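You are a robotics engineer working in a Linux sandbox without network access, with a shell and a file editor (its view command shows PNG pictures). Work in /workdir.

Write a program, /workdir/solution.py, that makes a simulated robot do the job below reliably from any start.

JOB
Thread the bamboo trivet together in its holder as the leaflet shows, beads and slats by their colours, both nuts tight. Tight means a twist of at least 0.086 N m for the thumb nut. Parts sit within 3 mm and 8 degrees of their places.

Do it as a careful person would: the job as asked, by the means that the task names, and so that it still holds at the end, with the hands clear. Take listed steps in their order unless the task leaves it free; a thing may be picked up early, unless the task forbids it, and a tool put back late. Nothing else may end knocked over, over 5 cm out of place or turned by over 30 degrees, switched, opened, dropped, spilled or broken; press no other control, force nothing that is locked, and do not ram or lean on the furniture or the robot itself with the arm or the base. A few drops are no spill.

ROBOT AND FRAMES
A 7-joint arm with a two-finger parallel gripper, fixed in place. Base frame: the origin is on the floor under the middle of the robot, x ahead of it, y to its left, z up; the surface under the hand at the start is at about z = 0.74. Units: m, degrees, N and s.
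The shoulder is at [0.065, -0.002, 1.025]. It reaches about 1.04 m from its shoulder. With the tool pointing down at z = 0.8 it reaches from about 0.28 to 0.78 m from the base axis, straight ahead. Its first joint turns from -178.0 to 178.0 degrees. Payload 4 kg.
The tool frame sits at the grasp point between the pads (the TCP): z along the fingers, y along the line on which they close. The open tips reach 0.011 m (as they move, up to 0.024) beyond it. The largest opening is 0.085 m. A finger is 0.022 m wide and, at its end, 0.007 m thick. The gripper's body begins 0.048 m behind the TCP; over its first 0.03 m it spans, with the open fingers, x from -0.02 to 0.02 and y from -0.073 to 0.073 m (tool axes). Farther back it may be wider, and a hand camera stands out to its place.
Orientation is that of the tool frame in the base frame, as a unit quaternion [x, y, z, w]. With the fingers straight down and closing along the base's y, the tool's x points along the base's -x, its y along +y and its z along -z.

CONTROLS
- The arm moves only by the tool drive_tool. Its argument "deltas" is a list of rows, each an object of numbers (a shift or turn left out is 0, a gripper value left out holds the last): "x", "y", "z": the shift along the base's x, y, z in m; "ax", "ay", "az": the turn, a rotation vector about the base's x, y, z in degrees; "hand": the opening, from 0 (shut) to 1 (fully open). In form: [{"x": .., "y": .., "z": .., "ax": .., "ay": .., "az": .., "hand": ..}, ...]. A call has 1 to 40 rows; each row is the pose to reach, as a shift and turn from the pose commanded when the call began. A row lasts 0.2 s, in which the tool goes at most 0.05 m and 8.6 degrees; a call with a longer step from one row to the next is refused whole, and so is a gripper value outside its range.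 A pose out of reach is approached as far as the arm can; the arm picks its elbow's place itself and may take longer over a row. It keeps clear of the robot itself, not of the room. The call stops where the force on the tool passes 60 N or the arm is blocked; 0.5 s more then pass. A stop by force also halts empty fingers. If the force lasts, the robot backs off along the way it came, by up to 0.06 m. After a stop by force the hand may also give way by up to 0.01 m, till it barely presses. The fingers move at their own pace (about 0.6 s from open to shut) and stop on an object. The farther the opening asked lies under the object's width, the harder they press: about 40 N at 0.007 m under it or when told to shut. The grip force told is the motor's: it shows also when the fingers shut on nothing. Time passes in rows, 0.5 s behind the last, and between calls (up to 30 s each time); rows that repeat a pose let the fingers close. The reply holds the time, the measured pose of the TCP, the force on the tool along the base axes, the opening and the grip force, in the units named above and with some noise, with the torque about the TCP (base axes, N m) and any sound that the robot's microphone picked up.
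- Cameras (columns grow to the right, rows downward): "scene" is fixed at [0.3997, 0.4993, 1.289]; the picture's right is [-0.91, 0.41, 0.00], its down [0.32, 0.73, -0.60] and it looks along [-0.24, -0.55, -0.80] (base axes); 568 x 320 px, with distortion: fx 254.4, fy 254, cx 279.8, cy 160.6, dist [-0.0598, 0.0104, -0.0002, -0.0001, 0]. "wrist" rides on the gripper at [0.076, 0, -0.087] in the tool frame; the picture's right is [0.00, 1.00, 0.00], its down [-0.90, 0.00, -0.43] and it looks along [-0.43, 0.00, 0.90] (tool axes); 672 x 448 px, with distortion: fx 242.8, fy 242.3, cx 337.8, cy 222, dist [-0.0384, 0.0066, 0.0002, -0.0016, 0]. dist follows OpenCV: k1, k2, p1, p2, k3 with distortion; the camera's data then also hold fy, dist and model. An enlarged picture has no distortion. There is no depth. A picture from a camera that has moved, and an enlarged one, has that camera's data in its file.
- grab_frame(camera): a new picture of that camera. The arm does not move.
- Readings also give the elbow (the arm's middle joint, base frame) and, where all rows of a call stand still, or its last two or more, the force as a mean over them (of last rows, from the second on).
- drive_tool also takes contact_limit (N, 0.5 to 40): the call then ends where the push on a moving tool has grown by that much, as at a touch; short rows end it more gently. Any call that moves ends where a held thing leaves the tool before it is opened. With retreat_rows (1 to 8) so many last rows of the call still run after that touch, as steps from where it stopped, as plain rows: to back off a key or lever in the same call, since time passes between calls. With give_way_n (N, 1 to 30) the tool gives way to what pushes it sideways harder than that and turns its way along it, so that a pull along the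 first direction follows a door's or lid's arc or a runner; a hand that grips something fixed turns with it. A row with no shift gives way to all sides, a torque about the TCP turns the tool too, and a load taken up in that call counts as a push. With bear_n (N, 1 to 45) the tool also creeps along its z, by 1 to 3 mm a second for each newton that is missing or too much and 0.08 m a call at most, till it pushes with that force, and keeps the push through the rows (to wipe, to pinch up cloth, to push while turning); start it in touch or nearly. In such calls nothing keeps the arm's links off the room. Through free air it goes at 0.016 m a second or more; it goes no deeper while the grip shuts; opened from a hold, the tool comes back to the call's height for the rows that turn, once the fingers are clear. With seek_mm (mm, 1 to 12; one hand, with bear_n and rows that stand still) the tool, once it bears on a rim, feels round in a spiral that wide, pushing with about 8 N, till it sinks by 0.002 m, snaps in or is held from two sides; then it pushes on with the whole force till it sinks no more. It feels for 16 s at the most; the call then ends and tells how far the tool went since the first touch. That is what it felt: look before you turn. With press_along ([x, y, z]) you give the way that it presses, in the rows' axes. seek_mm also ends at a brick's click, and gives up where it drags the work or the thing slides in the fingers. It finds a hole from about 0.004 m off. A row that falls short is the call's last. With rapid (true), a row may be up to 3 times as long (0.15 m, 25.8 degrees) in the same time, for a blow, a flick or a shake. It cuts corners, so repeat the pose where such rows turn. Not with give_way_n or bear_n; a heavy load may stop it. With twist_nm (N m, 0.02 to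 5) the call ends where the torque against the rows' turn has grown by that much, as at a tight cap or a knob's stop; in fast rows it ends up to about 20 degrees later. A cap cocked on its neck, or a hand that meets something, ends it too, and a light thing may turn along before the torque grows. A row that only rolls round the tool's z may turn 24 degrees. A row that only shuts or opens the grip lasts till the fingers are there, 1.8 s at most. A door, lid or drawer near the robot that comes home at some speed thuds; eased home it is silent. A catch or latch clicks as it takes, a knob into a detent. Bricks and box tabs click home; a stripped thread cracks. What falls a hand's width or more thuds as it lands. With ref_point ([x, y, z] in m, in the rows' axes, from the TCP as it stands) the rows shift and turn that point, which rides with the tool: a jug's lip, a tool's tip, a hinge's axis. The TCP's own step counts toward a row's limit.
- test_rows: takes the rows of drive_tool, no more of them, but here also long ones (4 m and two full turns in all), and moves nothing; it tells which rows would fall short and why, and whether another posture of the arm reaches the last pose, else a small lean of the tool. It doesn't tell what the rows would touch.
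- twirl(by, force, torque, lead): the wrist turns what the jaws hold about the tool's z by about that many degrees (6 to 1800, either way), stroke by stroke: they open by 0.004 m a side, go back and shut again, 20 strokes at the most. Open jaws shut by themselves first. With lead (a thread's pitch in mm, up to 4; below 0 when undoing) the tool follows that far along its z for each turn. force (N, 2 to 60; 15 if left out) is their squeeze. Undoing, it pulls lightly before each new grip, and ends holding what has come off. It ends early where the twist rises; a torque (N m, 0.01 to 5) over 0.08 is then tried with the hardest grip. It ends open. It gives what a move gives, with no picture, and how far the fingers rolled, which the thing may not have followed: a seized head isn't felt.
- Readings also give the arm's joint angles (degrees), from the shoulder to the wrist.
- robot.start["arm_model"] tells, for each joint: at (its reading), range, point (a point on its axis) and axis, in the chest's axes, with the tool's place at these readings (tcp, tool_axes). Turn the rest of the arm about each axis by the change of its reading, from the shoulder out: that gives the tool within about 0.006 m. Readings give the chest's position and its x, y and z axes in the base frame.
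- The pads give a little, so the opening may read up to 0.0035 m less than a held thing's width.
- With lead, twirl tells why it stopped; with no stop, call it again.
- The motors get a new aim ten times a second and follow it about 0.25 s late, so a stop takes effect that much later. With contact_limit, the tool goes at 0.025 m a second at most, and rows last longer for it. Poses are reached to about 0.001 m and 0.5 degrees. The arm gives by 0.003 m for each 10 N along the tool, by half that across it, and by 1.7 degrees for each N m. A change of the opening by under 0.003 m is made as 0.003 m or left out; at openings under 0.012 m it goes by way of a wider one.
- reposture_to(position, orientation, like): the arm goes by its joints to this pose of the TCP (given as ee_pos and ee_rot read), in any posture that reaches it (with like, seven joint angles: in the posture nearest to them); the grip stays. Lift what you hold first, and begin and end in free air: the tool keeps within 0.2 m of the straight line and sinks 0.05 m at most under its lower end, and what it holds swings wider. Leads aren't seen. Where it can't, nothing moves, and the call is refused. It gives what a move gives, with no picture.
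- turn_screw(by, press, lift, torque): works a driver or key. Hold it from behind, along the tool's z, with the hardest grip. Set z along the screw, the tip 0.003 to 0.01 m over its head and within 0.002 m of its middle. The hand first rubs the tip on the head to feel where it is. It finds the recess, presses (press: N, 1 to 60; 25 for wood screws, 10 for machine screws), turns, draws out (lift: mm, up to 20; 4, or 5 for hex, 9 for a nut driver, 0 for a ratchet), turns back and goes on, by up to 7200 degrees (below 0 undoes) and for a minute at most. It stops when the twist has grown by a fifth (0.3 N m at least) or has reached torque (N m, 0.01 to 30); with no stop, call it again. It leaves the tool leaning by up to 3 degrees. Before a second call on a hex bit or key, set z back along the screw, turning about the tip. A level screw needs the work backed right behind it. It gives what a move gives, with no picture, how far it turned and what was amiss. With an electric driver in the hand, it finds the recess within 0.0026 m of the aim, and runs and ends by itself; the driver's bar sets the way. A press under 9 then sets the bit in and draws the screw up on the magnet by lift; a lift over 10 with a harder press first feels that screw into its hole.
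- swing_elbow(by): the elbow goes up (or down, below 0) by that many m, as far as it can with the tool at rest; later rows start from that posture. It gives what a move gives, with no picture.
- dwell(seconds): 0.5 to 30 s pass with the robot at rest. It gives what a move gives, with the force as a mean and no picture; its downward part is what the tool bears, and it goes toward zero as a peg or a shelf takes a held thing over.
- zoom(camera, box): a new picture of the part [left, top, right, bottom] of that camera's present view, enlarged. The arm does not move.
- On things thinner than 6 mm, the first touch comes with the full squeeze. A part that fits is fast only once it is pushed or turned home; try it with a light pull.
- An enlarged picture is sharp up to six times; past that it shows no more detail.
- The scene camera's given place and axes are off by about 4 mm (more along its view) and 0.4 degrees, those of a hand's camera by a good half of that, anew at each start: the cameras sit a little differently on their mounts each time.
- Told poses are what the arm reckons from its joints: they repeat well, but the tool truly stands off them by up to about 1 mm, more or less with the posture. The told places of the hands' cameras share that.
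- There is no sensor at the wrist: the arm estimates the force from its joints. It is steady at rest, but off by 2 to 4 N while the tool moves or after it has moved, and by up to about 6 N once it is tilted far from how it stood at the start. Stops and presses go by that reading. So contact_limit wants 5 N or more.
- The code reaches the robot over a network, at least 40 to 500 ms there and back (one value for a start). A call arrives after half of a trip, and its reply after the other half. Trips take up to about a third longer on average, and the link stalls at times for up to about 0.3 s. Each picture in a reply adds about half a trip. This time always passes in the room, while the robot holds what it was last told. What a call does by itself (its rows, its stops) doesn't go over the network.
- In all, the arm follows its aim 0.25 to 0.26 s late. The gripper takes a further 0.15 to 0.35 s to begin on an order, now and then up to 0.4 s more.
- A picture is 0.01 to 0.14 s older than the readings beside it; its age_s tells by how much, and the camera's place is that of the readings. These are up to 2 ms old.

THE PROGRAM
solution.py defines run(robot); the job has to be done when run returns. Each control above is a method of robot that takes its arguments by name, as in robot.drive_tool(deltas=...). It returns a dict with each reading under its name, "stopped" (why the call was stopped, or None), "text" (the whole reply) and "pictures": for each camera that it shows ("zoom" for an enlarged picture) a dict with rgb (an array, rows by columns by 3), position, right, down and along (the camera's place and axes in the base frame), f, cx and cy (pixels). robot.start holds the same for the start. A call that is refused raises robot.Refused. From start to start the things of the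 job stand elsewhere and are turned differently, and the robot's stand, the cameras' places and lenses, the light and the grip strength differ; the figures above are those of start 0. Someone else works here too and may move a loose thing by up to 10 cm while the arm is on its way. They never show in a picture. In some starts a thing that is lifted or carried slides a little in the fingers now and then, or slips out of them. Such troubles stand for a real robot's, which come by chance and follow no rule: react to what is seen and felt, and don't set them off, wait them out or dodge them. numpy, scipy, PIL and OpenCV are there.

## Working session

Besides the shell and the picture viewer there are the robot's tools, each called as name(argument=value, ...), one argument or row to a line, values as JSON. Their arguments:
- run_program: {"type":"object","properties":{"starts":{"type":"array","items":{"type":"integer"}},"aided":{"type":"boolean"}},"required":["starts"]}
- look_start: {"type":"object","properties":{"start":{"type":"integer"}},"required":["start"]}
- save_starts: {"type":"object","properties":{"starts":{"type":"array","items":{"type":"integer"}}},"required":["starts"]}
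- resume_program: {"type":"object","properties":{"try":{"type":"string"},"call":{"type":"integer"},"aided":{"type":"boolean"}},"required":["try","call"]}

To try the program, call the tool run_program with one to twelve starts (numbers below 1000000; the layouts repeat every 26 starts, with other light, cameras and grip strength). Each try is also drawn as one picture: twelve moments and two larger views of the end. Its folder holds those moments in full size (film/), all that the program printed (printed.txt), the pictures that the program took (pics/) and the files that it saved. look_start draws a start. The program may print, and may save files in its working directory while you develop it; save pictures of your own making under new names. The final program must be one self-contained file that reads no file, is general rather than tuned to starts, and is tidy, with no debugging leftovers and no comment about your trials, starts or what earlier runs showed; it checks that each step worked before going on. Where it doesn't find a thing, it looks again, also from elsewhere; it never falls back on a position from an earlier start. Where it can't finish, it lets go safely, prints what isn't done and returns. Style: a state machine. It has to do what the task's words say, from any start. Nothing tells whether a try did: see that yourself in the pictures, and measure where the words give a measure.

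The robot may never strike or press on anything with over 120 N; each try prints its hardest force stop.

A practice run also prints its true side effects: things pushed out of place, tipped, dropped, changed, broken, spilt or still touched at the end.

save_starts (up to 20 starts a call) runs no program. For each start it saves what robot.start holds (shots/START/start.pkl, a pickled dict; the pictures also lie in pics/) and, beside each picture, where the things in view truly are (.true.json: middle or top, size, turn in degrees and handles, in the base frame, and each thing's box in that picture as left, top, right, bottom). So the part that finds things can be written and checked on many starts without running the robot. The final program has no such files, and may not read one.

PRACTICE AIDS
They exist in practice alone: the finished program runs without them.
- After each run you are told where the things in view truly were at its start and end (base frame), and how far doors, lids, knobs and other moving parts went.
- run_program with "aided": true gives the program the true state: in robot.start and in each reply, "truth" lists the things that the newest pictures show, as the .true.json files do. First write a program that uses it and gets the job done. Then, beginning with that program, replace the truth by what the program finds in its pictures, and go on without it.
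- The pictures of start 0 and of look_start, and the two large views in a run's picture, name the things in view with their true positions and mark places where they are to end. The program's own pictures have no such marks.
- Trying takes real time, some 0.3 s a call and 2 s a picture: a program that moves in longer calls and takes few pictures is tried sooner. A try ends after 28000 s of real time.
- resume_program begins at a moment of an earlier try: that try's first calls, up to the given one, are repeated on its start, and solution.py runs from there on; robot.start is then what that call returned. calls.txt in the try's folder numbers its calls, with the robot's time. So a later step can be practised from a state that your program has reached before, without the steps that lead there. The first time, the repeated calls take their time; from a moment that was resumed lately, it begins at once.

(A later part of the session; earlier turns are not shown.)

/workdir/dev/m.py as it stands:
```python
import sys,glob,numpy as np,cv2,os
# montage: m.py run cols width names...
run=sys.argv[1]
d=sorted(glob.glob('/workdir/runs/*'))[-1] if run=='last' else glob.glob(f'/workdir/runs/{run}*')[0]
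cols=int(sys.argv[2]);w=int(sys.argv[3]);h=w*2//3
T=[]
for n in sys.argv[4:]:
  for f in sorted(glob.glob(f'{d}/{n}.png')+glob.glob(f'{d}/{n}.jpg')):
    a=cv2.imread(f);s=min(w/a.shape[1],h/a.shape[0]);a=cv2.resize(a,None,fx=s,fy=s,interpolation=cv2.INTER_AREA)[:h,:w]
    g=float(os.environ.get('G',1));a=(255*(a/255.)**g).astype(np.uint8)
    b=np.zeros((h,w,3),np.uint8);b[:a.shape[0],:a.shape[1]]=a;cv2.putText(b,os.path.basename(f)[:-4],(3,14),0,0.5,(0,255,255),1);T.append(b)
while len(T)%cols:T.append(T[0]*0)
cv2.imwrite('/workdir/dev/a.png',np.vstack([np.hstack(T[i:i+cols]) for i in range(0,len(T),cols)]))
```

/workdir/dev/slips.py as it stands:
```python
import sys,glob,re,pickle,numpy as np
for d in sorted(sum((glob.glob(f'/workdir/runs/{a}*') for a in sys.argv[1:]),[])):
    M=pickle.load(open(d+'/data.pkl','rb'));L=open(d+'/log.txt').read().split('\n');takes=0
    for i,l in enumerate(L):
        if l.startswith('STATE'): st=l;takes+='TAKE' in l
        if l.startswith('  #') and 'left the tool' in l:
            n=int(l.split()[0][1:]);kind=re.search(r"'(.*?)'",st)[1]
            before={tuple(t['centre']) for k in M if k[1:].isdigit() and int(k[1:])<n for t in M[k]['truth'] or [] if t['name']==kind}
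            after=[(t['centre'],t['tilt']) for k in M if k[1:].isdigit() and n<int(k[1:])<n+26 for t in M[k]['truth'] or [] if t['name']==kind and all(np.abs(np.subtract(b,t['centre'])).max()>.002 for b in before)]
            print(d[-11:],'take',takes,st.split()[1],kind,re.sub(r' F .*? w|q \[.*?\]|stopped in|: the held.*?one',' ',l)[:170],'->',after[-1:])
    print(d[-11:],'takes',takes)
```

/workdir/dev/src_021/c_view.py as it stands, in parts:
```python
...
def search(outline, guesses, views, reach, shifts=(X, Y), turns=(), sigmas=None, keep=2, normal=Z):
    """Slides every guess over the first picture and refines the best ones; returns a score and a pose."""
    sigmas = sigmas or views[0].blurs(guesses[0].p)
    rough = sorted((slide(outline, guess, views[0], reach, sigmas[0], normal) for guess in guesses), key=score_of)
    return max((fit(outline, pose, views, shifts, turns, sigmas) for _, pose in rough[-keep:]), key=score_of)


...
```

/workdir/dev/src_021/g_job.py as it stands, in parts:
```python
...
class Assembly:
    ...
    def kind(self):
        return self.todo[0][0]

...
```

run_program(
  starts=[1,2,3,4,5,7,8,10,11,12,14,17],
  aided=true,
)

```text
start 1: the program ran to its end; ended at 999 s after 365 calls; force stops 0; side effects: none; picture: runs/021_start1/film.png
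truly, at the start (base frame, m): cream bead middle [0.68, 0.305, 0.747], turned -29.0 degrees; cream bead middle [0.813, 0.036, 0.747], turned -71.0 degrees; dark slat middle [0.586, -0.464, 0.75], turned -80.0 degrees; black bead middle [0.71, 0.26, 0.747], turned 62.0 degrees; black bead middle [0.64, 0.13, 0.755], turned 0.0 degrees; pale slat middle [0.418, -0.453, 0.75], turned 151.0 degrees; cream bead middle [0.712, 0.167, 0.755], turned 64.0 degrees; dark slat middle [0.647, -0.389, 0.75], turned -98.0 degrees; black bead middle [0.66, 0.234, 0.747], turned -78.0 degrees; black bead middle [0.595, 0.13, 0.755], turned 0.0 degrees; pale slat middle [0.697, -0.568, 0.75], turned -107.0 degrees; thumb nut middle [0.405, 0.095, 0.746], turned -123.0 degrees; thumb nut middle [0.598, 0.041, 0.746], turned 137.0 degrees; trivet frame middle [0.59, -0.225, 0.827], turned -90.0 degrees
truly, at the end (base frame, m): cream bead middle [0.59, -0.279, 0.841], turned -58.0 degrees; cream bead middle [0.589, -0.17, 0.841], turned -70.0 degrees; dark slat middle [0.59, -0.224, 0.79], turned -90.0 degrees; black bead middle [0.591, -0.279, 0.807], turned 40.0 degrees; black bead middle [0.59, -0.17, 0.875], turned -15.0 degrees; pale slat middle [0.59, -0.225, 0.824], turned 90.0 degrees; cream bead middle [0.589, -0.17, 0.773], turned 52.0 degrees; dark slat middle [0.59, -0.225, 0.858], turned -90.0 degrees; black bead middle [0.59, -0.169, 0.807], turned -114.0 degrees; black bead middle [0.59, -0.279, 0.875], turned -18.0 degrees; pale slat middle [0.59, -0.225, 0.892], turned -90.0 degrees; thumb nut middle [0.59, -0.28, 0.908], turned -142.0 degrees; thumb nut middle [0.59, -0.17, 0.908], turned 127.0 degrees; trivet frame middle [0.59, -0.225, 0.827], turned -90.0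 degrees
The trivet is threaded and both nuts are tight.

start 2: the program ran to its end; ended at 1116 s after 394 calls; force stops 0; side effects: none; picture: runs/021_start2/film.png
truly, at the start (base frame, m): cream bead middle [0.684, 0.051, 0.755], turned 118.0 degrees; cream bead middle [0.679, -0.184, 0.747], turned -22.0 degrees; dark slat middle [0.521, -0.504, 0.75], turned 104.0 degrees; black bead middle [0.628, 0.147, 0.747], turned -93.0 degrees; black bead middle [0.586, 0.017, 0.755], turned 16.0 degrees; pale slat middle [0.434, -0.487, 0.75], turned -97.0 degrees; cream bead middle [0.635, 0.08, 0.755], turned 0.0 degrees; cream bead middle [0.756, -0.104, 0.747], turned -32.0 degrees; dark slat middle [0.618, -0.574, 0.75], turned -88.0 degrees; black bead middle [0.523, 0.09, 0.755], turned 33.0 degrees; black bead middle [0.542, 0.006, 0.755], turned 54.0 degrees; pale slat middle [0.745, -0.39, 0.75], turned 97.0 degrees; thumb nut middle [0.385, -0.004, 0.746], turned 41.0 degrees; thumb nut middle [0.56, -0.094, 0.746], turned -98.0 degrees; bead board middle [0.59, 0.055, 0.747], turned -90.0 degrees; leaflet middle [0.846, 0.163, 0.873], turned -82.0 degrees
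truly, at the end (base frame, m): cream bead middle [0.539, -0.38, 0.841], turned -6.0 degrees; dark slat middle [0.54, -0.326, 0.79], turned 90.0 degrees; black bead middle [0.54, -0.38, 0.807], turned -112.0 degrees; black bead middle [0.541, -0.271, 0.875], turned 18.0 degrees; pale slat middle [0.54, -0.326, 0.824], turned -91.0 degrees; cream bead middle [0.539, -0.38, 0.773], turned -11.0 degrees; cream bead middle [0.54, -0.271, 0.841], turned -24.0 degrees; dark slat middle [0.54, -0.325, 0.858], turned -90.0 degrees; black bead middle [0.54, -0.27, 0.807], turned 41.0 degrees; black bead middle [0.54, -0.38, 0.875], turned 43.0 degrees; pale slat middle [0.54, -0.326, 0.892], turned 89.0 degrees; thumb nut middle [0.54, -0.38, 0.908], turned 27.0 degrees; thumb nut middle [0.54, -0.27, 0.908], turned -104.0 degrees; trivet frame middle [0.54, -0.325, 0.827], turned -90.0 degrees
The trivet is threaded and both nuts are tight.

start 3: the program ran to its end; ended at 1577 s after 580 calls; force stops 0; side effects: none; picture: runs/021_start3/film.png
truly, at the start (base frame, m): cream bead middle [0.72, 0.035, 0.746], turned 83.0 degrees; cream bead middle [0.698, -0.038, 0.755], turned -62.0 degrees; dark slat middle [0.597, -0.53, 0.75], turned -126.0 degrees; black bead middle [0.696, 0.116, 0.747], turned -21.0 degrees; black bead middle [0.577, -0.035, 0.755], turned 173.0 degrees; pale slat middle [0.379, -0.438, 0.75], turned 143.0 degrees; cream bead middle [0.641, 0.187, 0.747], turned 139.0 degrees; cream bead middle [0.641, 0.024, 0.755], turned -65.0 degrees; dark slat middle [0.643, -0.297, 0.75], turned 78.0 degrees; black bead middle [0.574, 0.105, 0.747], turned -143.0 degrees; black bead middle [0.547, -0.037, 0.755], turned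 -179.0 degrees; pale slat middle [0.752, -0.431, 0.75], turned -104.0 degrees; thumb nut middle [0.357, 0.056, 0.746], turned 45.0 degrees; thumb nut middle [0.341, -0.027, 0.746], turned 154.0 degrees; trivet frame middle [0.54, -0.275, 0.827], turned -90.0 degrees
truly, at the end (base frame, m): cream bead middle [0.54, -0.221, 0.841], turned 111.0 degrees; cream bead middle [0.541, -0.33, 0.773], turned -67.0 degrees; dark slat middle [0.54, -0.276, 0.858], turned -90.0 degrees; black bead middle [0.541, -0.33, 0.875], turned -24.0 degrees; black bead middle [0.541, -0.33, 0.807], turned 175.0 degrees; pale slat middle [0.54, -0.275, 0.824], turned 90.0 degrees; cream bead middle [0.541, -0.33, 0.841], turned 115.0 degrees; dark slat middle [0.54, -0.276, 0.79], turned 90.0 degrees; black bead middle [0.539, -0.221, 0.807], turned -158.0 degrees; black bead middle [0.54, -0.221, 0.875], turned 170.0 degrees; pale slat middle [0.54, -0.276, 0.892], turned 90.0 degrees; thumb nut middle [0.54, -0.33, 0.908], turned -3.0 degrees; thumb nut middle [0.54, -0.22, 0.908], turned 123.0 degrees; trivet frame middle [0.54, -0.275, 0.827], turned -90.0 degrees; bead board middle [0.591, -0.002, 0.747], turned -86.0 degrees
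take: stopped in row 4: the held thing left the tool; the commanded pose is now the measured one
align: stopped in row 15: the held thing left the tool; the commanded pose is now the measured one
The trivet is threaded and both nuts are tight.

start 4: the program ran to its end; ended at 1154 s after 403 calls; force stops 0; side effects: none; picture: runs/021_start4/film.png
truly, at the start (base frame, m): cream bead middle [0.68, 0.18, 0.755], turned 0.0 degrees; cream bead middle [0.648, -0.039, 0.747], turned 22.0 degrees; dark slat middle [0.567, -0.461, 0.75], turned -103.0 degrees; black bead middle [0.59, 0.18, 0.755], turned 0.0 degrees; black bead middle [0.443, -0.008, 0.747], turned 84.0 degrees; pale slat middle [0.372, -0.325, 0.75], turned -84.0 degrees; cream bead middle [0.635, 0.18, 0.755], turned 0.0 degrees; cream bead middle [0.507, -0.068, 0.747], turned 18.0 degrees; dark slat middle [0.635, -0.387, 0.75], turned -77.0 degrees; black bead middle [0.545, 0.18, 0.755], turned 0.0 degrees; black bead middle [0.545, 0.13, 0.755], turned 0.0 degrees; pale slat middle [0.776, -0.432, 0.75], turned -2.0 degrees; thumb nut middle [0.581, 0.243, 0.746], turned 148.0 degrees; thumb nut middle [0.421, 0.134, 0.746], turned 172.0 degrees; bead board middle [0.59, 0.155, 0.747], turned -90.0 degrees; short divider middle [0.509, 0.615, 0.764], turned -90.0 degrees
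truly, at the end (base frame, m): cream bead middle [0.54, -0.28, 0.773], turned -27.0 degrees; cream bead middle [0.539, -0.17, 0.841], turned 23.0 degrees; dark slat middle [0.54, -0.224, 0.79], turned -90.0 degrees; black bead middle [0.54, -0.279, 0.875], turned -26.0 degrees; black bead middle [0.54, -0.279, 0.807], turned 112.0 degrees; pale slat middle [0.54, -0.225, 0.824], turned -90.0 degrees; cream bead middle [0.54, -0.279, 0.841], turned 62.0 degrees; dark slat middle [0.54, -0.225, 0.858], turned -90.0 degrees; black bead middle [0.54, -0.17, 0.807], turned -22.0 degrees; black bead middle [0.54, -0.17, 0.875], turned -21.0 degrees; pale slat middle [0.54, -0.225, 0.892], turned -90.0 degrees; thumb nut middle [0.54, -0.28, 0.908], turned 109.0 degrees; thumb nut middle [0.54, -0.17, 0.908], turned 134.0 degrees; trivet frame middle [0.54, -0.225, 0.827], turned -90.0 degrees
take: the black bead is not in the fingers
The trivet is threaded and both nuts are tight.

start 5: the program ran to its end; ended at 1343 s after 475 calls; force stops 0; side effects: st board tipped; picture: runs/021_start5/film.png
truly, at the start (base frame, m): cream bead middle [0.652, 0.103, 0.747], turned 122.0 degrees; cream bead middle [0.737, 0.17, 0.755], turned -6.0 degrees; dark slat middle [0.594, -0.424, 0.75], turned 171.0 degrees; black bead middle [0.606, 0.291, 0.747], turned 130.0 degrees; black bead middle [0.646, 0.173, 0.755], turned 9.0 degrees; pale slat middle [0.372, -0.399, 0.75], turned -92.0 degrees; cream bead middle [0.599, 0.341, 0.747], turned 61.0 degrees; cream bead middle [0.685, 0.18, 0.755], turned 0.0 degrees; dark slat middle [0.732, -0.205, 0.75], turned 78.0 degrees; black bead middle [0.595, 0.23, 0.755], turned 0.0 degrees; black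 bead middle [0.502, 0.056, 0.747], turned 99.0 degrees; pale slat middle [0.754, -0.383, 0.75], turned 93.0 degrees; thumb nut middle [0.415, 0.129, 0.746], turned 79.0 degrees; thumb nut middle [0.461, 0.083, 0.746], turned -102.0 degrees; trivet frame middle [0.59, -0.175, 0.827], turned -90.0 degrees
truly, at the end (base frame, m): cream bead middle [0.591, -0.23, 0.841], turned -23.0 degrees; dark slat middle [0.59, -0.176, 0.79], turned 90.0 degrees; black bead middle [0.59, -0.23, 0.807], turned 105.0 degrees; black bead middle [0.59, -0.23, 0.875], turned 11.0 degrees; pale slat middle [0.591, -0.175, 0.824], turned -90.0 degrees; cream bead middle [0.59, -0.121, 0.841], turned 25.0 degrees; cream bead middle [0.59, -0.121, 0.773], turned -23.0 degrees; dark slat middle [0.59, -0.175, 0.858], turned 90.0 degrees; black bead middle [0.59, -0.121, 0.875], turned -23.0 degrees; black bead middle [0.59, -0.12, 0.807], turned 119.0 degrees; pale slat middle [0.59, -0.176, 0.892], turned 90.0 degrees; thumb nut middle [0.59, -0.12, 0.908], turned 41.0 degrees; thumb nut middle [0.59, -0.23, 0.908], turned -129.0 degrees; trivet frame middle [0.59, -0.175, 0.827], turned -90.0 degrees
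take: stopped in row 4: the held thing left the tool; the commanded pose is now the measured one
The trivet is threaded and both nuts are tight.

start 7: the program ran to its end; ended at 1061 s after 370 calls; force stops 0; side effects: none; picture: runs/021_start7/film.png
truly, at the start (base frame, m): cream bead middle [0.752, 0.256, 0.747], turned 174.0 degrees; dark slat middle [0.566, -0.33, 0.75], turned 97.0 degrees; black bead middle [0.649, 0.247, 0.747], turned 51.0 degrees; black bead middle [0.69, 0.13, 0.755], turned 0.0 degrees; pale slat middle [0.491, -0.35, 0.75], turned 111.0 degrees; cream bead middle [0.732, 0.205, 0.755], turned -9.0 degrees; cream bead middle [0.622, 0.052, 0.747], turned 129.0 degrees; dark slat middle [0.658, -0.402, 0.75], turned 59.0 degrees; black bead middle [0.645, 0.18, 0.755], turned 0.0 degrees; black bead middle [0.661, 0.115, 0.755], turned 56.0 degrees; pale slat middle [0.851, -0.214, 0.75], turned -126.0 degrees; thumb nut middle [0.497, 0.19, 0.746], turned 165.0 degrees; thumb nut middle [0.51, 0.095, 0.746], turned 25.0 degrees; bead board middle [0.69, 0.155, 0.747], turned -90.0 degrees
truly, at the end (base frame, m): cream bead middle [0.64, -0.17, 0.841], turned -78.0 degrees; dark slat middle [0.64, -0.225, 0.79], turned 90.0 degrees; black bead middle [0.64, -0.28, 0.807], turned 26.0 degrees; black bead middle [0.64, -0.17, 0.875], turned -17.0 degrees; pale slat middle [0.64, -0.225, 0.824], turned 90.0 degrees; cream bead middle [0.64, -0.17, 0.773], turned -26.0 degrees; cream bead middle [0.64, -0.28, 0.841], turned 123.0 degrees; dark slat middle [0.64, -0.225, 0.858], turned 90.0 degrees; black bead middle [0.64, -0.17, 0.807], turned -20.0 degrees; black bead middle [0.64, -0.28, 0.875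], turned 46.0 degrees; pale slat middle [0.64, -0.225, 0.892], turned 90.0 degrees; thumb nut middle [0.64, -0.17, 0.908], turned 123.0 degrees; thumb nut middle [0.64, -0.28, 0.908], turned -1.0 degrees; trivet frame middle [0.64, -0.225, 0.827], turned -90.0 degrees
approach: the pale slat is no longer where it was
The trivet is threaded and both nuts are tight.

start 8: the program ran to its end; ended at 1110 s after 391 calls; force stops 0; side effects: none; picture: runs/021_start8/film.png
truly, at the start (base frame, m): cream bead middle [0.648, 0.299, 0.747], turned 104.0 degrees; dark slat middle [0.436, -0.34, 0.75], turned -72.0 degrees; black bead middle [0.696, 0.237, 0.747], turned -8.0 degrees; black bead middle [0.574, 0.019, 0.747], turned 56.0 degrees; pale slat middle [0.508, -0.532, 0.75], turned 49.0 degrees; cream bead middle [0.603, 0.275, 0.747], turned -58.0 degrees; cream bead middle [0.694, -0.054, 0.747], turned -54.0 degrees; dark slat middle [0.643, -0.278, 0.75], turned -106.0 degrees; black bead middle [0.648, 0.235, 0.747], turned 53.0 degrees; black bead middle [0.545, 0.13, 0.755], turned 0.0 degrees; pale slat middle [0.784, -0.431, 0.75], turned 35.0 degrees; thumb nut middle [0.45, 0.07, 0.746], turned 113.0 degrees; thumb nut middle [0.504, 0.084, 0.747], turned -177.0 degrees; bead board middle [0.59, 0.155, 0.747], turned -90.0 degrees
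truly, at the end (base frame, m): cream bead middle [0.54, -0.171, 0.841], turned 174.0 degrees; dark slat middle [0.541, -0.226, 0.79], turned -90.0 degrees; black bead middle [0.54, -0.28, 0.875], turned -23.0 degrees; black bead middle [0.54, -0.281, 0.807], turned 58.0 degrees; pale slat middle [0.54, -0.225, 0.824], turned 90.0 degrees; cream bead middle [0.54, -0.281, 0.773], turned -86.0 degrees; cream bead middle [0.54, -0.28, 0.841], turned -51.0 degrees; dark slat middle [0.54, -0.225, 0.858], turned -90.0 degrees; black bead middle [0.54, -0.171, 0.807], turned 23.0 degrees; black bead middle [0.54, -0.171, 0.875], turned -22.0 degrees; pale slat middle [0.54, -0.226, 0.892], turned -90.0 degrees; thumb nut middle [0.54, -0.28, 0.908], turned 86.0 degrees; thumb nut middle [0.54, -0.17, 0.908], turned 94.0 degrees; trivet frame middle [0.54, -0.225, 0.827], turned -90.0 degrees
The trivet is threaded and both nuts are tight.

start 10: the program ran to its end; ended at 1089 s after 391 calls; force stops 0; side effects: none; picture: runs/021_start10/film.png
truly, at the start (base frame, m): cream bead middle [0.657, 0.283, 0.747], turned -117.0 degrees; cream bead middle [0.662, 0.117, 0.747], turned 61.0 degrees; dark slat middle [0.627, -0.313, 0.75], turned -76.0 degrees; black bead middle [0.59, 0.23, 0.755], turned 0.0 degrees; black bead middle [0.49, -0.005, 0.747], turned 44.0 degrees; pale slat middle [0.432, -0.359, 0.75], turned -127.0 degrees; cream bead middle [0.635, 0.23, 0.755], turned 0.0 degrees; cream bead middle [0.617, 0.022, 0.747], turned -159.0 degrees; dark slat middle [0.674, -0.486, 0.75], turned -164.0 degrees; black bead middle [0.446, 0.174, 0.747], turned 176.0 degrees; black bead middle [0.541, 0.077, 0.747], turned -65.0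 degrees; pale slat middle [0.804, -0.314, 0.75], turned -153.0 degrees; thumb nut middle [0.445, 0.289, 0.746], turned -169.0 degrees; thumb nut middle [0.43, 0.089, 0.746], turned -56.0 degrees; bead board middle [0.59, 0.205, 0.747], turned -90.0 degrees; leaflet middle [0.859, 0.333, 0.873], turned -90.0 degrees
truly, at the end (base frame, m): cream bead middle [0.54, -0.229, 0.841], turned -157.0 degrees; cream bead middle [0.541, -0.229, 0.773], turned 52.0 degrees; dark slat middle [0.541, -0.175, 0.79], turned -90.0 degrees; black bead middle [0.54, -0.229, 0.875], turned -23.0 degrees; black bead middle [0.54, -0.119, 0.807], turned 81.0 degrees; pale slat middle [0.54, -0.175, 0.824], turned -90.0 degrees; cream bead middle [0.54, -0.12, 0.773], turned -19.0 degrees; cream bead middle [0.54, -0.12, 0.841], turned -159.0 degrees; dark slat middle [0.54, -0.175, 0.858], turned 90.0 degrees; black bead middle [0.54, -0.12, 0.875], turned -165.0 degrees; black bead middle [0.54, -0.23, 0.807], turned -68.0 degrees; pale slat middle [0.54, -0.175, 0.892], turned 90.0 degrees; thumb nut middle [0.54, -0.12, 0.908], turned 135.0 degrees; thumb nut middle [0.54, -0.23, 0.908], turned -87.0 degrees; trivet frame middle [0.54, -0.175, 0.827], turned -90.0 degrees
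The trivet is threaded and both nuts are tight.

start 11: the program ran to its end; ended at 1225 s after 438 calls; force stops 0; side effects: none; picture: runs/021_start11/film.png
truly, at the start (base frame, m): cream bead middle [0.711, 0.219, 0.747], turned 159.0 degrees; cream bead middle [0.685, -0.049, 0.747], turned 126.0 degrees; dark slat middle [0.595, -0.51, 0.75], turned -90.0 degrees; black bead middle [0.641, 0.189, 0.746], turned -178.0 degrees; black bead middle [0.765, -0.099, 0.747], turned 104.0 degrees; pale slat middle [0.408, -0.414, 0.75], turned -24.0 degrees; cream bead middle [0.68, 0.17, 0.755], turned 116.0 degrees; cream bead middle [0.704, 0.083, 0.755], turned -168.0 degrees; dark slat middle [0.642, -0.545, 0.75], turned 83.0 degrees; black bead middle [0.582, 0.115, 0.755], turned -39.0 degrees; black bead middle [0.578, 0.077, 0.755], turned -45.0 degrees; pale slat middle [0.785, -0.507, 0.75], turned -61.0 degrees; thumb nut middle [0.562, 0.031, 0.746], turned -178.0 degrees; thumb nut middle [0.406, -0.077, 0.746], turned -172.0 degrees; bead board middle [0.644, 0.119, 0.747], turned -91.0 degrees; leaflet middle [0.924, 0.255, 0.873], turned -90.0 degrees
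truly, at the end (base frame, m): cream bead middle [0.59, -0.22, 0.841], turned 141.0 degrees; cream bead middle [0.591, -0.33, 0.841], turned 129.0 degrees; dark slat middle [0.59, -0.276, 0.79], turned -90.0 degrees; black bead middle [0.59, -0.221, 0.875], turned -175.0 degrees; black bead middle [0.59, -0.33, 0.875], turned 114.0 degrees; pale slat middle [0.59, -0.275, 0.824], turned -90.0 degrees; cream bead middle [0.591, -0.331, 0.773], turned 114.0 degrees; cream bead middle [0.59, -0.221, 0.773], turned 180.0 degrees; dark slat middle [0.59, -0.275, 0.858], turned 90.0 degrees; black bead middle [0.589, -0.221, 0.807], turned -50.0 degrees; black bead middle [0.591, -0.33, 0.807], turned -56.0 degrees; pale slat middle [0.59, -0.276, 0.892], turned -90.0 degrees; thumb nut middle [0.59, -0.22, 0.908], turned 164.0 degrees; thumb nut middle [0.59, -0.33, 0.908], turned -164.0 degrees; trivet frame middle [0.59, -0.275, 0.827], turned -90.0 degrees
take: stopped in row 4: the held thing left the tool; the commanded pose is now the measured one
The trivet is threaded and both nuts are tight.

start 12: the program ran to its end; ended at 1182 s after 445 calls; force stops 0; side effects: none; picture: runs/021_start12/film.png
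truly, at the start (base frame, m): cream bead middle [0.7, 0.155, 0.747], turned 160.0 degrees; cream bead middle [0.602, 0.147, 0.755], turned 110.0 degrees; dark slat middle [0.54, -0.46, 0.75], turned -82.0 degrees; black bead middle [0.518, 0.095, 0.747], turned 164.0 degrees; black bead middle [0.494, 0.183, 0.755], turned -23.0 degrees; pale slat middle [0.35, -0.258, 0.75], turned 128.0 degrees; cream bead middle [0.56, 0.189, 0.755], turned 10.0 degrees; dark slat middle [0.489, -0.446, 0.75], turned -82.0 degrees; black bead middle [0.483, 0.272, 0.755], turned 121.0 degrees; black bead middle [0.453, 0.178, 0.755], turned 148.0 degrees; pale slat middle [0.638, -0.399, 0.75], turned 81.0 degrees; thumb nut middle [0.414, 0.313, 0.747], turned 21.0 degrees; thumb nut middle [0.375, 0.192, 0.747], turned 140.0 degrees; bead board middle [0.504, 0.206, 0.747], turned -113.0 degrees; short divider middle [0.509, 0.615, 0.764], turned -90.0 degrees; short divider middle [0.545, 0.615, 0.764], turned -90.0 degrees
truly, at the end (base frame, m): cream bead middle [0.54, -0.281, 0.773], turned 98.0 degrees; dark slat middle [0.541, -0.225, 0.858], turned -90.0 degrees; black bead middle [0.54, -0.28, 0.807], turned 170.0 degrees; black bead middle [0.54, -0.17, 0.807], turned -23.0 degrees; pale slat middle [0.54, -0.226, 0.892], turned 90.0 degrees; cream bead middle [0.54, -0.28, 0.841], turned -21.0 degrees; cream bead middle [0.54, -0.17, 0.841], turned 16.0 degrees; dark slat middle [0.54, -0.226, 0.79], turned -90.0 degrees; black bead middle [0.54, -0.17, 0.875], turned 87.0 degrees; black bead middle [0.54, -0.28, 0.875], turned 81.0 degrees; pale slat middle [0.54, -0.225, 0.824], turned 90.0 degrees; thumb nut middle [0.54, -0.17, 0.908], turned -51.0 degrees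; thumb nut middle [0.54, -0.28, 0.908], turned -16.0 degrees; trivet frame middle [0.54, -0.225, 0.827], turned -90.0 degrees
approach: the dark slat is no longer where it was
The trivet is threaded and both nuts are tight.

start 14: the program ran to its end; ended at 1132 s after 396 calls; force stops 0; side effects: none; picture: runs/021_start14/film.png
truly, at the start (base frame, m): cream bead middle [0.705, 0.377, 0.747], turned 170.0 degrees; cream bead middle [0.713, 0.182, 0.746], turned 176.0 degrees; dark slat middle [0.543, -0.372, 0.75], turned -15.0 degrees; black bead middle [0.612, 0.309, 0.755], turned 113.0 degrees; black bead middle [0.64, 0.23, 0.755], turned 0.0 degrees; pale slat middle [0.457, -0.179, 0.75], turned -98.0 degrees; cream bead middle [0.649, 0.376, 0.747], turned 45.0 degrees; cream bead middle [0.69, 0.098, 0.747], turned 144.0 degrees; dark slat middle [0.775, -0.258, 0.75], turned -74.0 degrees; black bead middle [0.443, 0.328, 0.747], turned 99.0 degrees; black bead middle [0.578, 0.247, 0.755], turned 170.0 degrees; pale slat middle [0.669, -0.17, 0.75], turned 64.0 degrees; thumb nut middle [0.361, 0.234, 0.746], turned -143.0 degrees; thumb nut middle [0.381, 0.17, 0.746], turned 89.0 degrees; trivet frame middle [0.59, -0.125, 0.827], turned -90.0 degrees; bead board middle [0.64, 0.255, 0.747], turned -90.0 degrees
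truly, at the end (base frame, m): cream bead middle [0.59, -0.179, 0.841], turned 140.0 degrees; cream bead middle [0.589, -0.07, 0.841], turned -113.0 degrees; dark slat middle [0.589, -0.125, 0.79], turned -90.0 degrees; black bead middle [0.59, -0.07, 0.875], turned 82.0 degrees; black bead middle [0.59, -0.18, 0.875], turned -23.0 degrees; pale slat middle [0.589, -0.125, 0.824], turned -90.0 degrees; dark slat middle [0.59, -0.125, 0.858], turned -90.0 degrees; black bead middle [0.59, -0.18, 0.807], turned 62.0 degrees; black bead middle [0.59, -0.07, 0.807], turned 149.0 degrees; pale slat middle [0.59, -0.125, 0.892], turned -90.0 degrees; thumb nut middle [0.59, -0.07, 0.908], turned -180.0 degrees; thumb nut middle [0.59, -0.18, 0.908], turned 49.0 degrees; trivet frame middle [0.59, -0.125, 0.827], turned -90.0 degrees
approach: the pale slat is no longer where it was
The trivet is threaded and both nuts are tight.

start 17: the program ran to its end; ended at 1215 s after 401 calls; force stops 0; side effects: none; picture: runs/021_start17/film.png
truly, at the start (base frame, m): cream bead middle [0.769, 0.172, 0.746], turned -92.0 degrees; cream bead middle [0.79, -0.005, 0.747], turned -53.0 degrees; dark slat middle [0.546, -0.419, 0.75], turned -90.0 degrees; black bead middle [0.64, 0.18, 0.755], turned 0.0 degrees; black bead middle [0.648, 0.121, 0.755], turned -92.0 degrees; pale slat middle [0.37, -0.409, 0.75], turned -159.0 degrees; cream bead middle [0.659, 0.281, 0.747], turned -102.0 degrees; cream bead middle [0.752, 0.135, 0.755], turned -159.0 degrees; dark slat middle [0.635, -0.442, 0.75], turned -96.0 degrees; black bead middle [0.481, 0.214, 0.747], turned 25.0 degrees; black bead middle [0.615, 0.126, 0.755], turned -143.0 degrees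; pale slat middle [0.739, -0.333, 0.75], turned -74.0 degrees; thumb nut middle [0.653, 0.235, 0.746], turned -58.0 degrees; thumb nut middle [0.457, -0.011, 0.746], turned -153.0 degrees; bead board middle [0.64, 0.155, 0.747], turned -90.0 degrees; trivet frame middle [0.59, -0.225, 0.827], turned -90.0 degrees
truly, at the end (base frame, m): cream bead middle [0.59, -0.17, 0.841], turned -67.0 degrees; cream bead middle [0.59, -0.28, 0.841], turned -69.0 degrees; dark slat middle [0.59, -0.226, 0.79], turned -90.0 degrees; black bead middle [0.59, -0.171, 0.807], turned -22.0 degrees; black bead middle [0.59, -0.28, 0.875], turned -115.0 degrees; pale slat middle [0.59, -0.226, 0.824], turned 90.0 degrees; cream bead middle [0.589, -0.17, 0.773], turned -124.0 degrees; cream bead middle [0.59, -0.281, 0.773], turned -163.0 degrees; dark slat middle [0.59, -0.225, 0.858], turned -90.0 degrees; black bead middle [0.59, -0.171, 0.875], turned 23.0 degrees; black bead middle [0.59, -0.281, 0.807], turned -156.0 degrees; pale slat middle [0.59, -0.226, 0.892], turned -90.0 degrees; thumb nut middle [0.59, -0.17, 0.908], turned -120.0 degrees; thumb nut middle [0.59, -0.28, 0.908], turned 16.0 degrees; trivet frame middle [0.59, -0.225, 0.827], turned -90.0 degrees
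The trivet is threaded and both nuts are tight.
```

```bash
cd /workdir/dev; cp -r src src_021; python3 lg.py 021_start5; python3 lg.py 021_start3;  python3 slips.py 021 | grep -v takes; python3 - <<'E'
import pickle,glob
for d in sorted(glob.glob('/workdir/runs/021*')):
    M=pickle.load(open(d+'/data.pkl','rb'));last={};o=[]
    for k in M:
        if k[1:].isdigit():
            for t in M[k]['truth'] or []:
                if t['name'] in('bead board','leaflet'):
                    s=(t['centre'],t['yaw'],t['tilt'])
                    if last.get(t['name'],s)!=s:o.append((k,t['name'],last[t['name']],s))
                    last[t['name']]=s
    print(d[-8:],o)
E
```

```text
#0 0s cream bead -1: SURVEY@3 h0.85 s0.67
#43 94s cream bead 1: h0.83 s0.66
#60 133s dark slat 0: h0.80 h0.95 s0.82
#82 175s black bead -1: h0.92x s0.61
#104 223s black bead 1: h0.89x s0.65
#134 309s pale slat 0: !140[4: the held thing left the tool] SURVEY@144 h0.85 h0.94x s0.93
#189 414s cream bead -1: h0.90 s0.64
#206 449s cream bead 1: h0.82 s0.67
#231 509s dark slat 0: h0.81 h1.00x s0.82
#259 566s black bead -1: h0.97x s0.63
#282 622s black bead 1: SURVEY@284 EXAMINE@307 PARK@315 SURVEY@322 EXAMINE@344 PARK@352 h0.90x s0.65
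#378 810s pale slat 0: PARK@385 h0.83 h1.02x s0.92
#414 879s thumb nut -1: h0.91 sunkT3.845 r1130F r2030F r2173T r2175T s0.74
#443 1110s thumb nut 1: h0.90 sunkT3.596 r1130F r2020F r2163T r2165T s0.76
#472 1340s :

#0 0s cream bead -1: SURVEY@3 h0.79x s0.66
#45 98s cream bead 1: h0.81x s0.69
#64 140s dark slat 0: h0.82 h0.97 s0.76
#87 183s black bead -1: h0.94 s0.60
#116 246s black bead 1: h0.87 s0.61
#140 303s pale slat 0: h0.87 h1.03x s0.92
#167 368s cream bead -1: h0.78 s0.64
#191 418s cream bead 1: EXAMINE@191 PARK@203 h0.82x s0.65
#233 520s dark slat 0: h0.83 h1.01 s0.85
#256 561s black bead -1: h0.87 s0.57
#280 612s black bead 1: h0.91x s0.62
#303 653s pale slat 0: PARK@310 !323[4: the held thing left the tool] SURVEY@327 PARK@359 PARK@374 h0.86 h1.00 s0.93
#404 850s thumb nut -1: !411[15: the held thing left the tool] SURVEY@413 h0.89 sunkT3.292 r1140F r2040F r2184T r2186T s0.75
#465 1142s thumb nut 1: PARK@478 EXAMINE@483 PARK@492 EXAMINE@499 PARK@516 EXAMINE@521 PARK@530 h0.83 sunkT3.835 r1140F r2040F r2184T r2186T s0.80
#574 1574s :
021_start11 take 3 TAKE dark slat   #70 157.5 drive 4 [641.6, -538.0, 808.8] [-97.1, 36.9, 0.1]  0 24.4     row 4  -> []
/021_start3 take 14 TAKE pale slat   #323 695.8 drive 4 [625.1, -370.6, 807.0] [56.7, 0.3, -0.0]  0 31.4     row 4  -> [([0.61, -0.361, 0.747], 90)]
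/021_start3 take 18 ALIGN thumb nut   #411 865.5 drive 15 [541.3, -329.6, 993.6] [19.5, -0.2, 0.2]  0 31.4   heard: thud   row 15  -> [([0.469, -0.352, 0.746], 180)]
/021_start3 take 20 PARK thumb nut   #481 1180 drive 11 [446.6, -339.2, 795.8] [-99.3, -38.0, -0.0]  0 31.2     row 3  -> [([0.451, -0.32, 0.748], 90)]
/021_start5 take 6 TAKE pale slat   #140 322.1 drive 4 [370.4, -399.6, 807.2] [-92.4, 0.1, 0.1]  0 24.5     row 4  -> [([0.376, -0.398, 0.75], 0)]
1_start1 []
_start10 []
_start11 []
_start12 []
_start14 [('p284', 'bead board', ([0.64, 0.255, 0.747], -90.0, 0), ([0.64, 0.254, 0.747], -90.0, 0))]
_start17 []
1_start2 [('p289', 'bead board', ([0.59, 0.055, 0.747], -90.0, 0), ([0.591, 0.053, 0.747], -90.0, 0))]
1_start3 [('p053', 'bead board', ([0.593, 0.004, 0.747], -86.0, 0), ([0.59, 0.0, 0.747], -87.0, 0)), ('p292', 'bead board', ([0.59, 0.0, 0.747], -87.0, 0), ([0.591, -0.002, 0.747], -86.0, 0))]
1_start4 []
1_start5 [('p206', 'bead board', ([0.64, 0.205, 0.747], -90.0, 0), ([0.64, 0.202, 0.747], -92.0, 0)), ('p271', 'bead board', ([0.64, 0.202, 0.747], -92.0, 0), ([0.825, -0.237, 0.747], 77.0, 180))]
1_start7 []
1_start8 []
```

View /workdir/runs/021_start5/film.png

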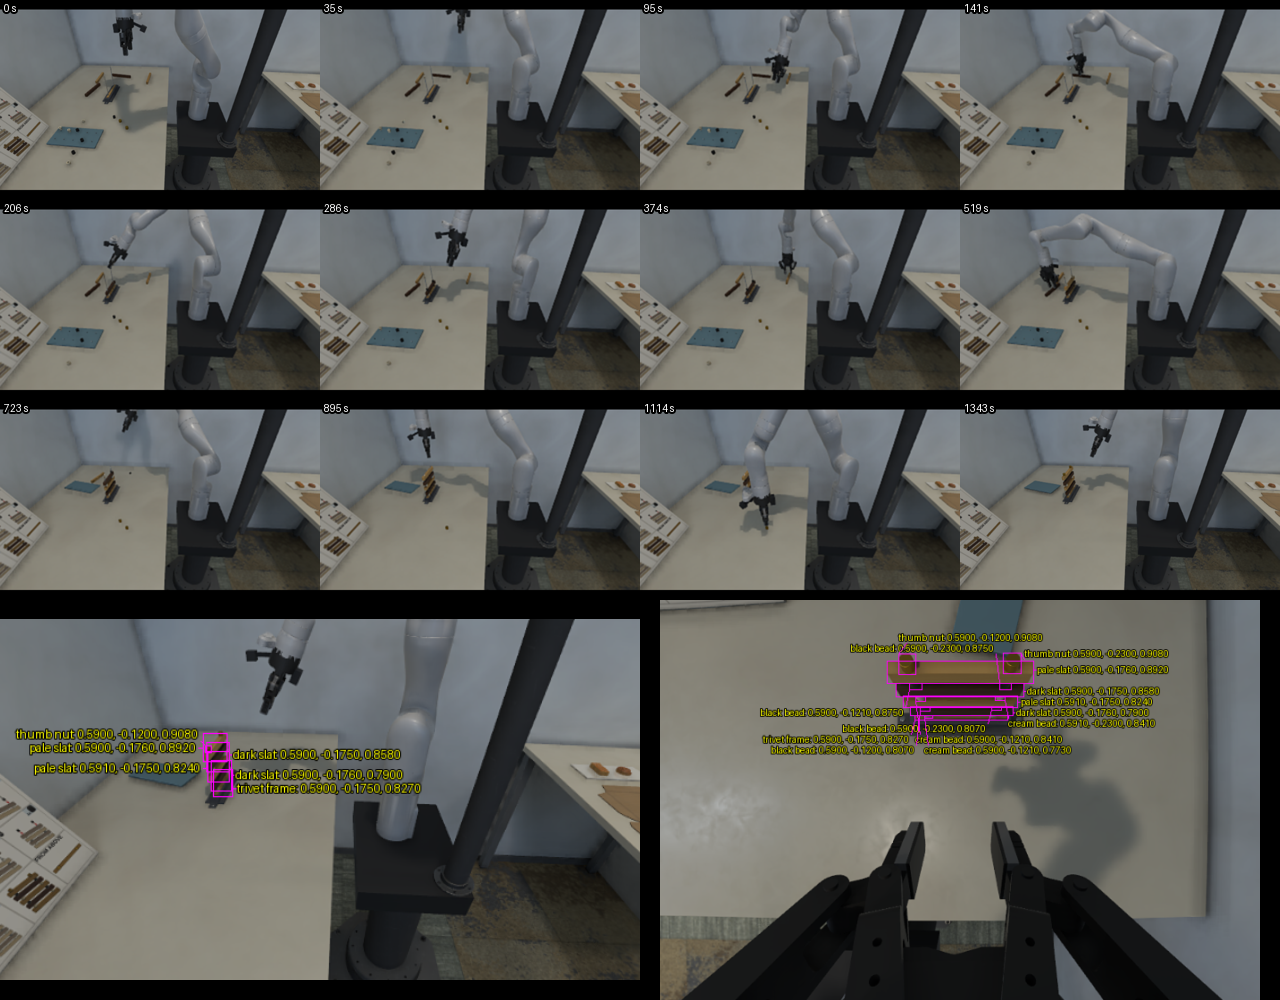

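```bash
cd /workdir/dev; python3 lg.py 021_start5 259 273 200;python3 lg.py 021_start5 190 198 130; G=0.7 python3 m.py 021_start5 4 340 'p26[0-9]' p271 'p19[0-9]'
```

```text
#259 zoom
seat 0.8223 0.8564 [2.5  0.81 0.  ]
STATE CHOOSE [(black bead -1)]
chosen <black bead [645.6 173.1 755.0] t0 h0 s0.73> [16.47 37.   -0.  ] 0.031
STATE APPROACH [(black bead -1)]
#260 570 drive 13 [638.1 171.0 816.5] [16.3 36.9 0.0] F [-0.9 2.0 0.3] w 0.0307 0 q [-15 53 -50 111 -64 -35 82]
#261 zoom (black bead [0.646 0.169 0.755] 8.0 0)
close <black bead [646.3 169.1 755.0] t0 h0 s0.73>
STATE TAKE [(black bead -1)]
#262 573.8 drive 2 [638.7 167.1 798.4] [16.2 37.0 0.0] F [-1.1 2.4 0.1] w 0.0307 0 q [-15 56 -49 111 -60 -36 80]
#263 575.8 drive 6 [639.0 167.3 775.9] [16.3 36.9 0.0] F [-0.7 2.7 0.5] w 0.0307 0.1 q [-15 59 -49 111 -55 -38 77]
#264 582.1 drive 3 [639.1 167.2 776.1] [16.8 37.0 -0.1] F [-0.7 2.5 1.0] w 0.0161 30.5 q [-16 59 -49 111 -55 -38 78]
#265 583.7 drive 4 [639.2 166.3 815.4] [16.8 36.9 -0.0] F [-0.2 2.9 -3.4] w 0.0161 31.8 q [-16 53 -49 111 -64 -34 83]
STATE ALIGN [(black bead -1)]
#266 588 drive 17 [580.6 -231.1 993.6] [-0.0 37.3 -0.1] F [0.8 2.3 -2.2] w 0.0161 31.1 q [-80 45 -79 102 -121 -37 161]
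#267 589.2 drive 2 [580.4 -230.1 1018.9] [0.1 37.3 -0.1] F [-0.4 0.8 -3.5] w 0.0161 30.9 q [-81 44 -83 100 -124 -41 164]
#268 598.5 repos 0 [581.1 -230.6 1018.9] [-0.3 37.0 -0.0] F [0.6 1.5 0.2] w 0.014 30.3 q [-46 19 -16 101 -27 30 52] heard: thud thud
#269 599.9 drive 3 [581.0 -230.7 1018.8] [-0.4 37.0 0.0] F [0.6 1.4 0.1] w 0.014 31.3 q [-47 19 -16 101 -27 30 52]
#270 601.1 drive 2 [580.4 -230.1 994.1] [-0.4 37.0 0.0] F [-0.3 0.8 0.8] w 0.014 30.9 q [-48 21 -17 103 -29 26 55]
#271 zoom (black bead [0.588 -0.23 0.971] 8.0 4)
held 0.9699 [-7.79  0.63 23.52] 0
#272 603.3 drive 3 [561.2 -229.8 951.9] [-0.3 37.0 -0.0] F [0.3 0.6 0.3] w 0.014 30.9 q [-53 24 -23 110 -33 18 64]
#273 zoom (black bead [0.569 -0.23 0.929] 8.0 4)
rod 0.7519 [ 2.36 -0.16  0.  ]
STATE THREAD [(black bead -1)]
#190 419 drive 15 [728.9 168.4 815.5] [14.2 36.7 -0.1] F [-0.9 1.4 -1.0] w 0.0307 0
#191 zoom (cream bead [0.737 0.17 0.755] -6.0 0)
close <cream bead [737.6 169.8 755.0] t0 h0 s0.87>
STATE TAKE [(cream bead -1)]
#192 422.6 drive 2 [729.9 167.6 798.7] [14.3 36.8 -0.0] F [-1.0 1.2 -0.4] w 0.0307 0.1
#193 424.7 drive 6 [730.0 167.7 775.9] [14.2 37.2 -0.2] F [-0.2 2.4 0.2] w 0.0307 0.1
#194 426.5 drive 3 [730.2 167.7 776.6] [14.2 37.2 -0.2] F [-0.4 1.7 0.9] w 0.0133 31.1
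#195 428.1 drive 4 [729.9 167.9 816.1] [13.8 36.7 -0.1] F [-1.2 1.7 0.1] w 0.0133 30.8
STATE ALIGN [(cream bead -1)]
#196 432.4 drive 17 [580.6 -231.1 994.0] [0.0 37.2 0.1] F [-0.9 1.2 0.6] w 0.0133 31
#197 zoom (cream bead [0.589 -0.23 0.973] -21.0 2)
held 0.9027 [-5.41  0.3  21.28] 0
#198 434.3 drive 3 [559.8 -230.2 948.2] [0.0 37.2 0.1] F [0.0 1.3 1.6] w 0.0133 30.7
```

View /workdir/dev/a.png

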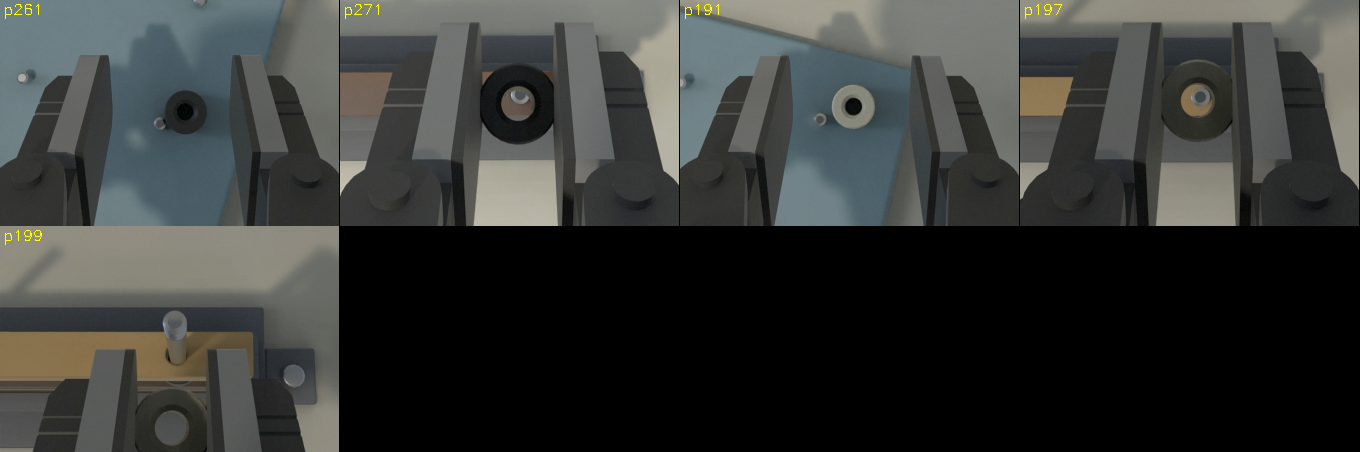

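```bash
cd /workdir/dev; cat > stats.py <<'E'
import sys,glob,re,numpy as np,collections
np.set_printoptions(precision=2,suppress=True,linewidth=200)
D=collections.defaultdict(list);T=collections.Counter();N=0
for d in sorted(sum((glob.glob(f'/workdir/runs/{a}*') for a in sys.argv[1:]),[])):
    t=0;N+=1;tag=d.split('start')[-1];pq=None
    for l in open(d+'/log.txt'):
        w=l.split()
        if w[0]=='STATE': st=w[1];kind=(re.search(r"'(.*?)'",l) or [0,''])[1];c=0
        m=re.match(r'  #(\d+) ([\d.]+) (\w+) (\d+) (\[.*?\]) (\[.*?\]) F (\[.*?\]) w (\S+) (\S+) q (\[.*?\])(.*)',l)
        if m:
            dt=float(m[2])-t;t=float(m[2]);T[st]+=dt;q=eval(m[10]);n=f'{tag}#{m[1]}'
            if m[3]=='repos' and st not in('CALIBRATE',): D['repos '+st].append((dt,n))
            if st=='TAKE' and m[4]=='3' and float(m[9])>5: D['w '+kind].append((float(m[8])*1000,n));D['force'].append((float(m[9]),n))
            for i in (1,2,4,6): D[f'q{i+1}'].append((abs(q[i]),n))
            F=eval(m[7]);D['F '+st].append((np.linalg.norm(F),n))
            if 'heard' in m[11] or 'out of reach' in m[11] or ('changed by' in m[11] and st not in('THREAD','SET_NUT')): print(n,st,kind,m[11][:60])
        if w[0]=='chosen': D['chosen'].append((float(re.search(r' s([\d.]+)>',l)[1]),n))
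        if w[0] in('held','seat'): D[w[0]+' '+kind].append((float(w[1]),n))
        if w[0] in('rod','pads'): D[w[0]].append((float(w[1]),tag))
        if w[0]=='again': D['again '+kind[-4:]].append((float(re.search(r' s([-\d.]+)>',l)[1]),n))
        if w[0]=='caught': c+=1
        if w[0]=='let': D['catches '+kind[-4:]].append((c,n));D['let go'].append((float(w[2]),n))
        if w[0]=='sunk': D['sunk'].append((float(w[2]),n))
        if w[0]=='rolled' and w[2]=='True': D['rolled'].append((float(w[1]),n))
for k in sorted(D):
    v=sorted(D[k]);a=np.array([x for x,_ in v]);print(k,len(a),np.percentile(a,[0,10,50,90,100]),v[0][1],v[-1][1])
print({k:round(v/N) for k,v in T.items()})
E
python3 stats.py 021 | tr -s ' '
```

```text
10#302 APPROACH pale slat out of reach, approached as far as the arm can: row 6 (row 
10#303 APPROACH pale slat out of reach, approached as far as the arm can: row 1 (row 
2#299 APPROACH pale slat out of reach, approached as far as the arm can: row 11 (row
2#300 APPROACH pale slat out of reach, approached as far as the arm can: row 1 (row 
3#411 ALIGN thumb nut heard: thud stopped in row 15: the held thing left the tool
3#427 SURVEY thumb nut out of reach, approached as far as the arm can: row 2 (row 
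5#268 ALIGN black bead heard: thud, thud
5#298 SURVEY black bead out of reach, approached as far as the arm can: row 1 (row 
F ALIGN 525 [0.17 0.83 1.91 3.36 5.74] 12#195 4#128
F APPROACH 449 [0.24 0.95 1.94 3.34 5.48] 10#137 4#212
F CALIBRATE 24 [0.71 1.1 1.47 3.14 3.19] 5#2 2#1
F CHECK 317 [0.24 0.95 2.13 3.57 5.49] 1#97 4#227
F EXAMINE 24 [0.86 1.38 2.62 3.67 3.93] 8#340 12#399
F PARK 167 [0.14 1. 2.07 3.49 6.85] 14#238 4#315
F RECOVER 27 [0.1 0.63 1.81 2.89 3.52] 5#141 4#92
F RETIRE 16 [0.63 1.29 2.21 3.32 5.43] 10#385 4#400
F SET_NUT 120 [0.47 0.92 1.82 3.42 7.21] 3#559 11#393
F SURVEY 119 [0.37 0.79 2.05 3.72 4.37] 5#6 3#328
F TAKE 823 [0.22 0.89 1.92 3.48 6.06] 10#47 4#160
F THREAD 878 [ 0.24 0.92 1.94 3.65 11.05] 10#248 4#175
F TIGHTEN 240 [0.32 0.88 1.77 3. 5.06] 8#332 4#393
again nut 8 [0.68 0.69 0.76 0.82 0.83] 3#507 3#525
again bead 6 [0.69 0.71 0.77 0.8 0.83] 3#198 5#347
again slat 72 [0.1 0.79 0.93 0.97 1.01] 12#209 12#236
catches bead 96 [0. 0. 1. 1. 2.] 1#111 8#42
catches slat 48 [0. 0. 0.5 1. 3. ] 1#299 12#157
chosen 211 [0.33 0.62 0.79 1. 1.03] 17#180 14#228
force 206 [21.5 23.6 35.4 41.7 42.2] 2#149 7#93
held black bead 48 [0.86 0.87 0.9 0.95 1. ] 10#98 2#267
held cream bead 48 [0.71 0.76 0.81 0.86 0.9 ] 4#33 5#196
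held dark slat 48 [0.74 0.75 0.89 0.99 1.04] 17#231 14#247
held pale slat 48 [0.75 0.79 0.9 0.99 1.03] 17#322 3#151
held thumb nut 24 [0.83 0.86 0.89 0.91 0.93] 3#552 11#414
let go 144 [ -1.27 -0.5 -0.05 0.38 125.3 ] 2#330 11#59
pads 12 [0.87 0.9 0.96 0.99 1. ] 1 12
q2 3729 [ 0. 15. 41. 63. 98.] 1#302 8#116
q3 3729 [ 0. 4. 24. 58.2 136. ] 1#175 8#113
q5 3729 [ 0. 4. 25. 93. 173.] 1#302 5#105
q7 3729 [ 0. 18. 59. 123. 175.] 10#4 8#114
repos ALIGN 15 [2.4 2.58 3.6 5.02 9.3 ] 3#388 5#268
repos APPROACH 41 [ 1.9 2.7 9.3 12.2 16.9] 3#367 4#319
repos CHECK 32 [ 0.8 1.11 5.6 13.5 19. ] 1#44 5#131
repos EXAMINE 2 [ 9.9 10.31 11.95 13.59 14. ] 3#194 3#502
repos PARK 1 [4. 4. 4. 4. 4.] 8#351 8#351
repos RETIRE 2 [4.4 4.46 4.7 4.94 5. ] 1#363 17#398
repos SURVEY 3 [ 1.3 1.88 4.2 9.72 11.1 ] 14#135 4#104
repos TIGHTEN 24 [5. 5.2 6.1 7. 7. ] 11#434 5#470
rod 216 [0.56 0.65 0.76 0.82 0.86] 3 2
rolled 48 [2150. 2152. 2173.5 2186. 2354. ] 11#401 17#363
seat black bead 48 [0.48 0.58 0.61 0.65 0.66] 1#114 12#306
seat cream bead 48 [0.56 0.6 0.64 0.67 0.71] 17#42 8#185
seat dark slat 24 [0.73 0.75 0.81 0.88 0.9 ] 2#255 14#262
seat pale slat 25 [0.28 0.79 0.89 0.93 0.95] 4#179 12#331
seat thumb nut 24 [0.71 0.73 0.75 0.8 0.82] 1#331 14#363
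sunk 24 [1.79 2.79 3.8 4.1 4.57] 17#352 7#325
w black bead 52 [ 0. 12.7 13.45 14. 16.1 ] 4#90 5#264
w cream bead 51 [12.7 12.9 13.6 14. 14.1] 10#48 8#30
w dark slat 31 [13.9 13.9 14. 14.1 14.1] 10#206 8#68
w pale slat 38 [13.9 13.9 14. 14.1 20. ] 10#141 3#358
w thumb nut 34 [14.4 14.4 14.8 14.9 15.1] 1#337 12#405
{'CALIBRATE': 10, 'SURVEY': 44, 'APPROACH': 168, 'TAKE': 133, 'ALIGN': 111, 'THREAD': 171, 'CHECK': 82, 'PARK': 33, 'SET_NUT': 27, 'TIGHTEN': 386, 'RETIRE': 4, 'RECOVER': 4, 'EXAMINE': 10}
```

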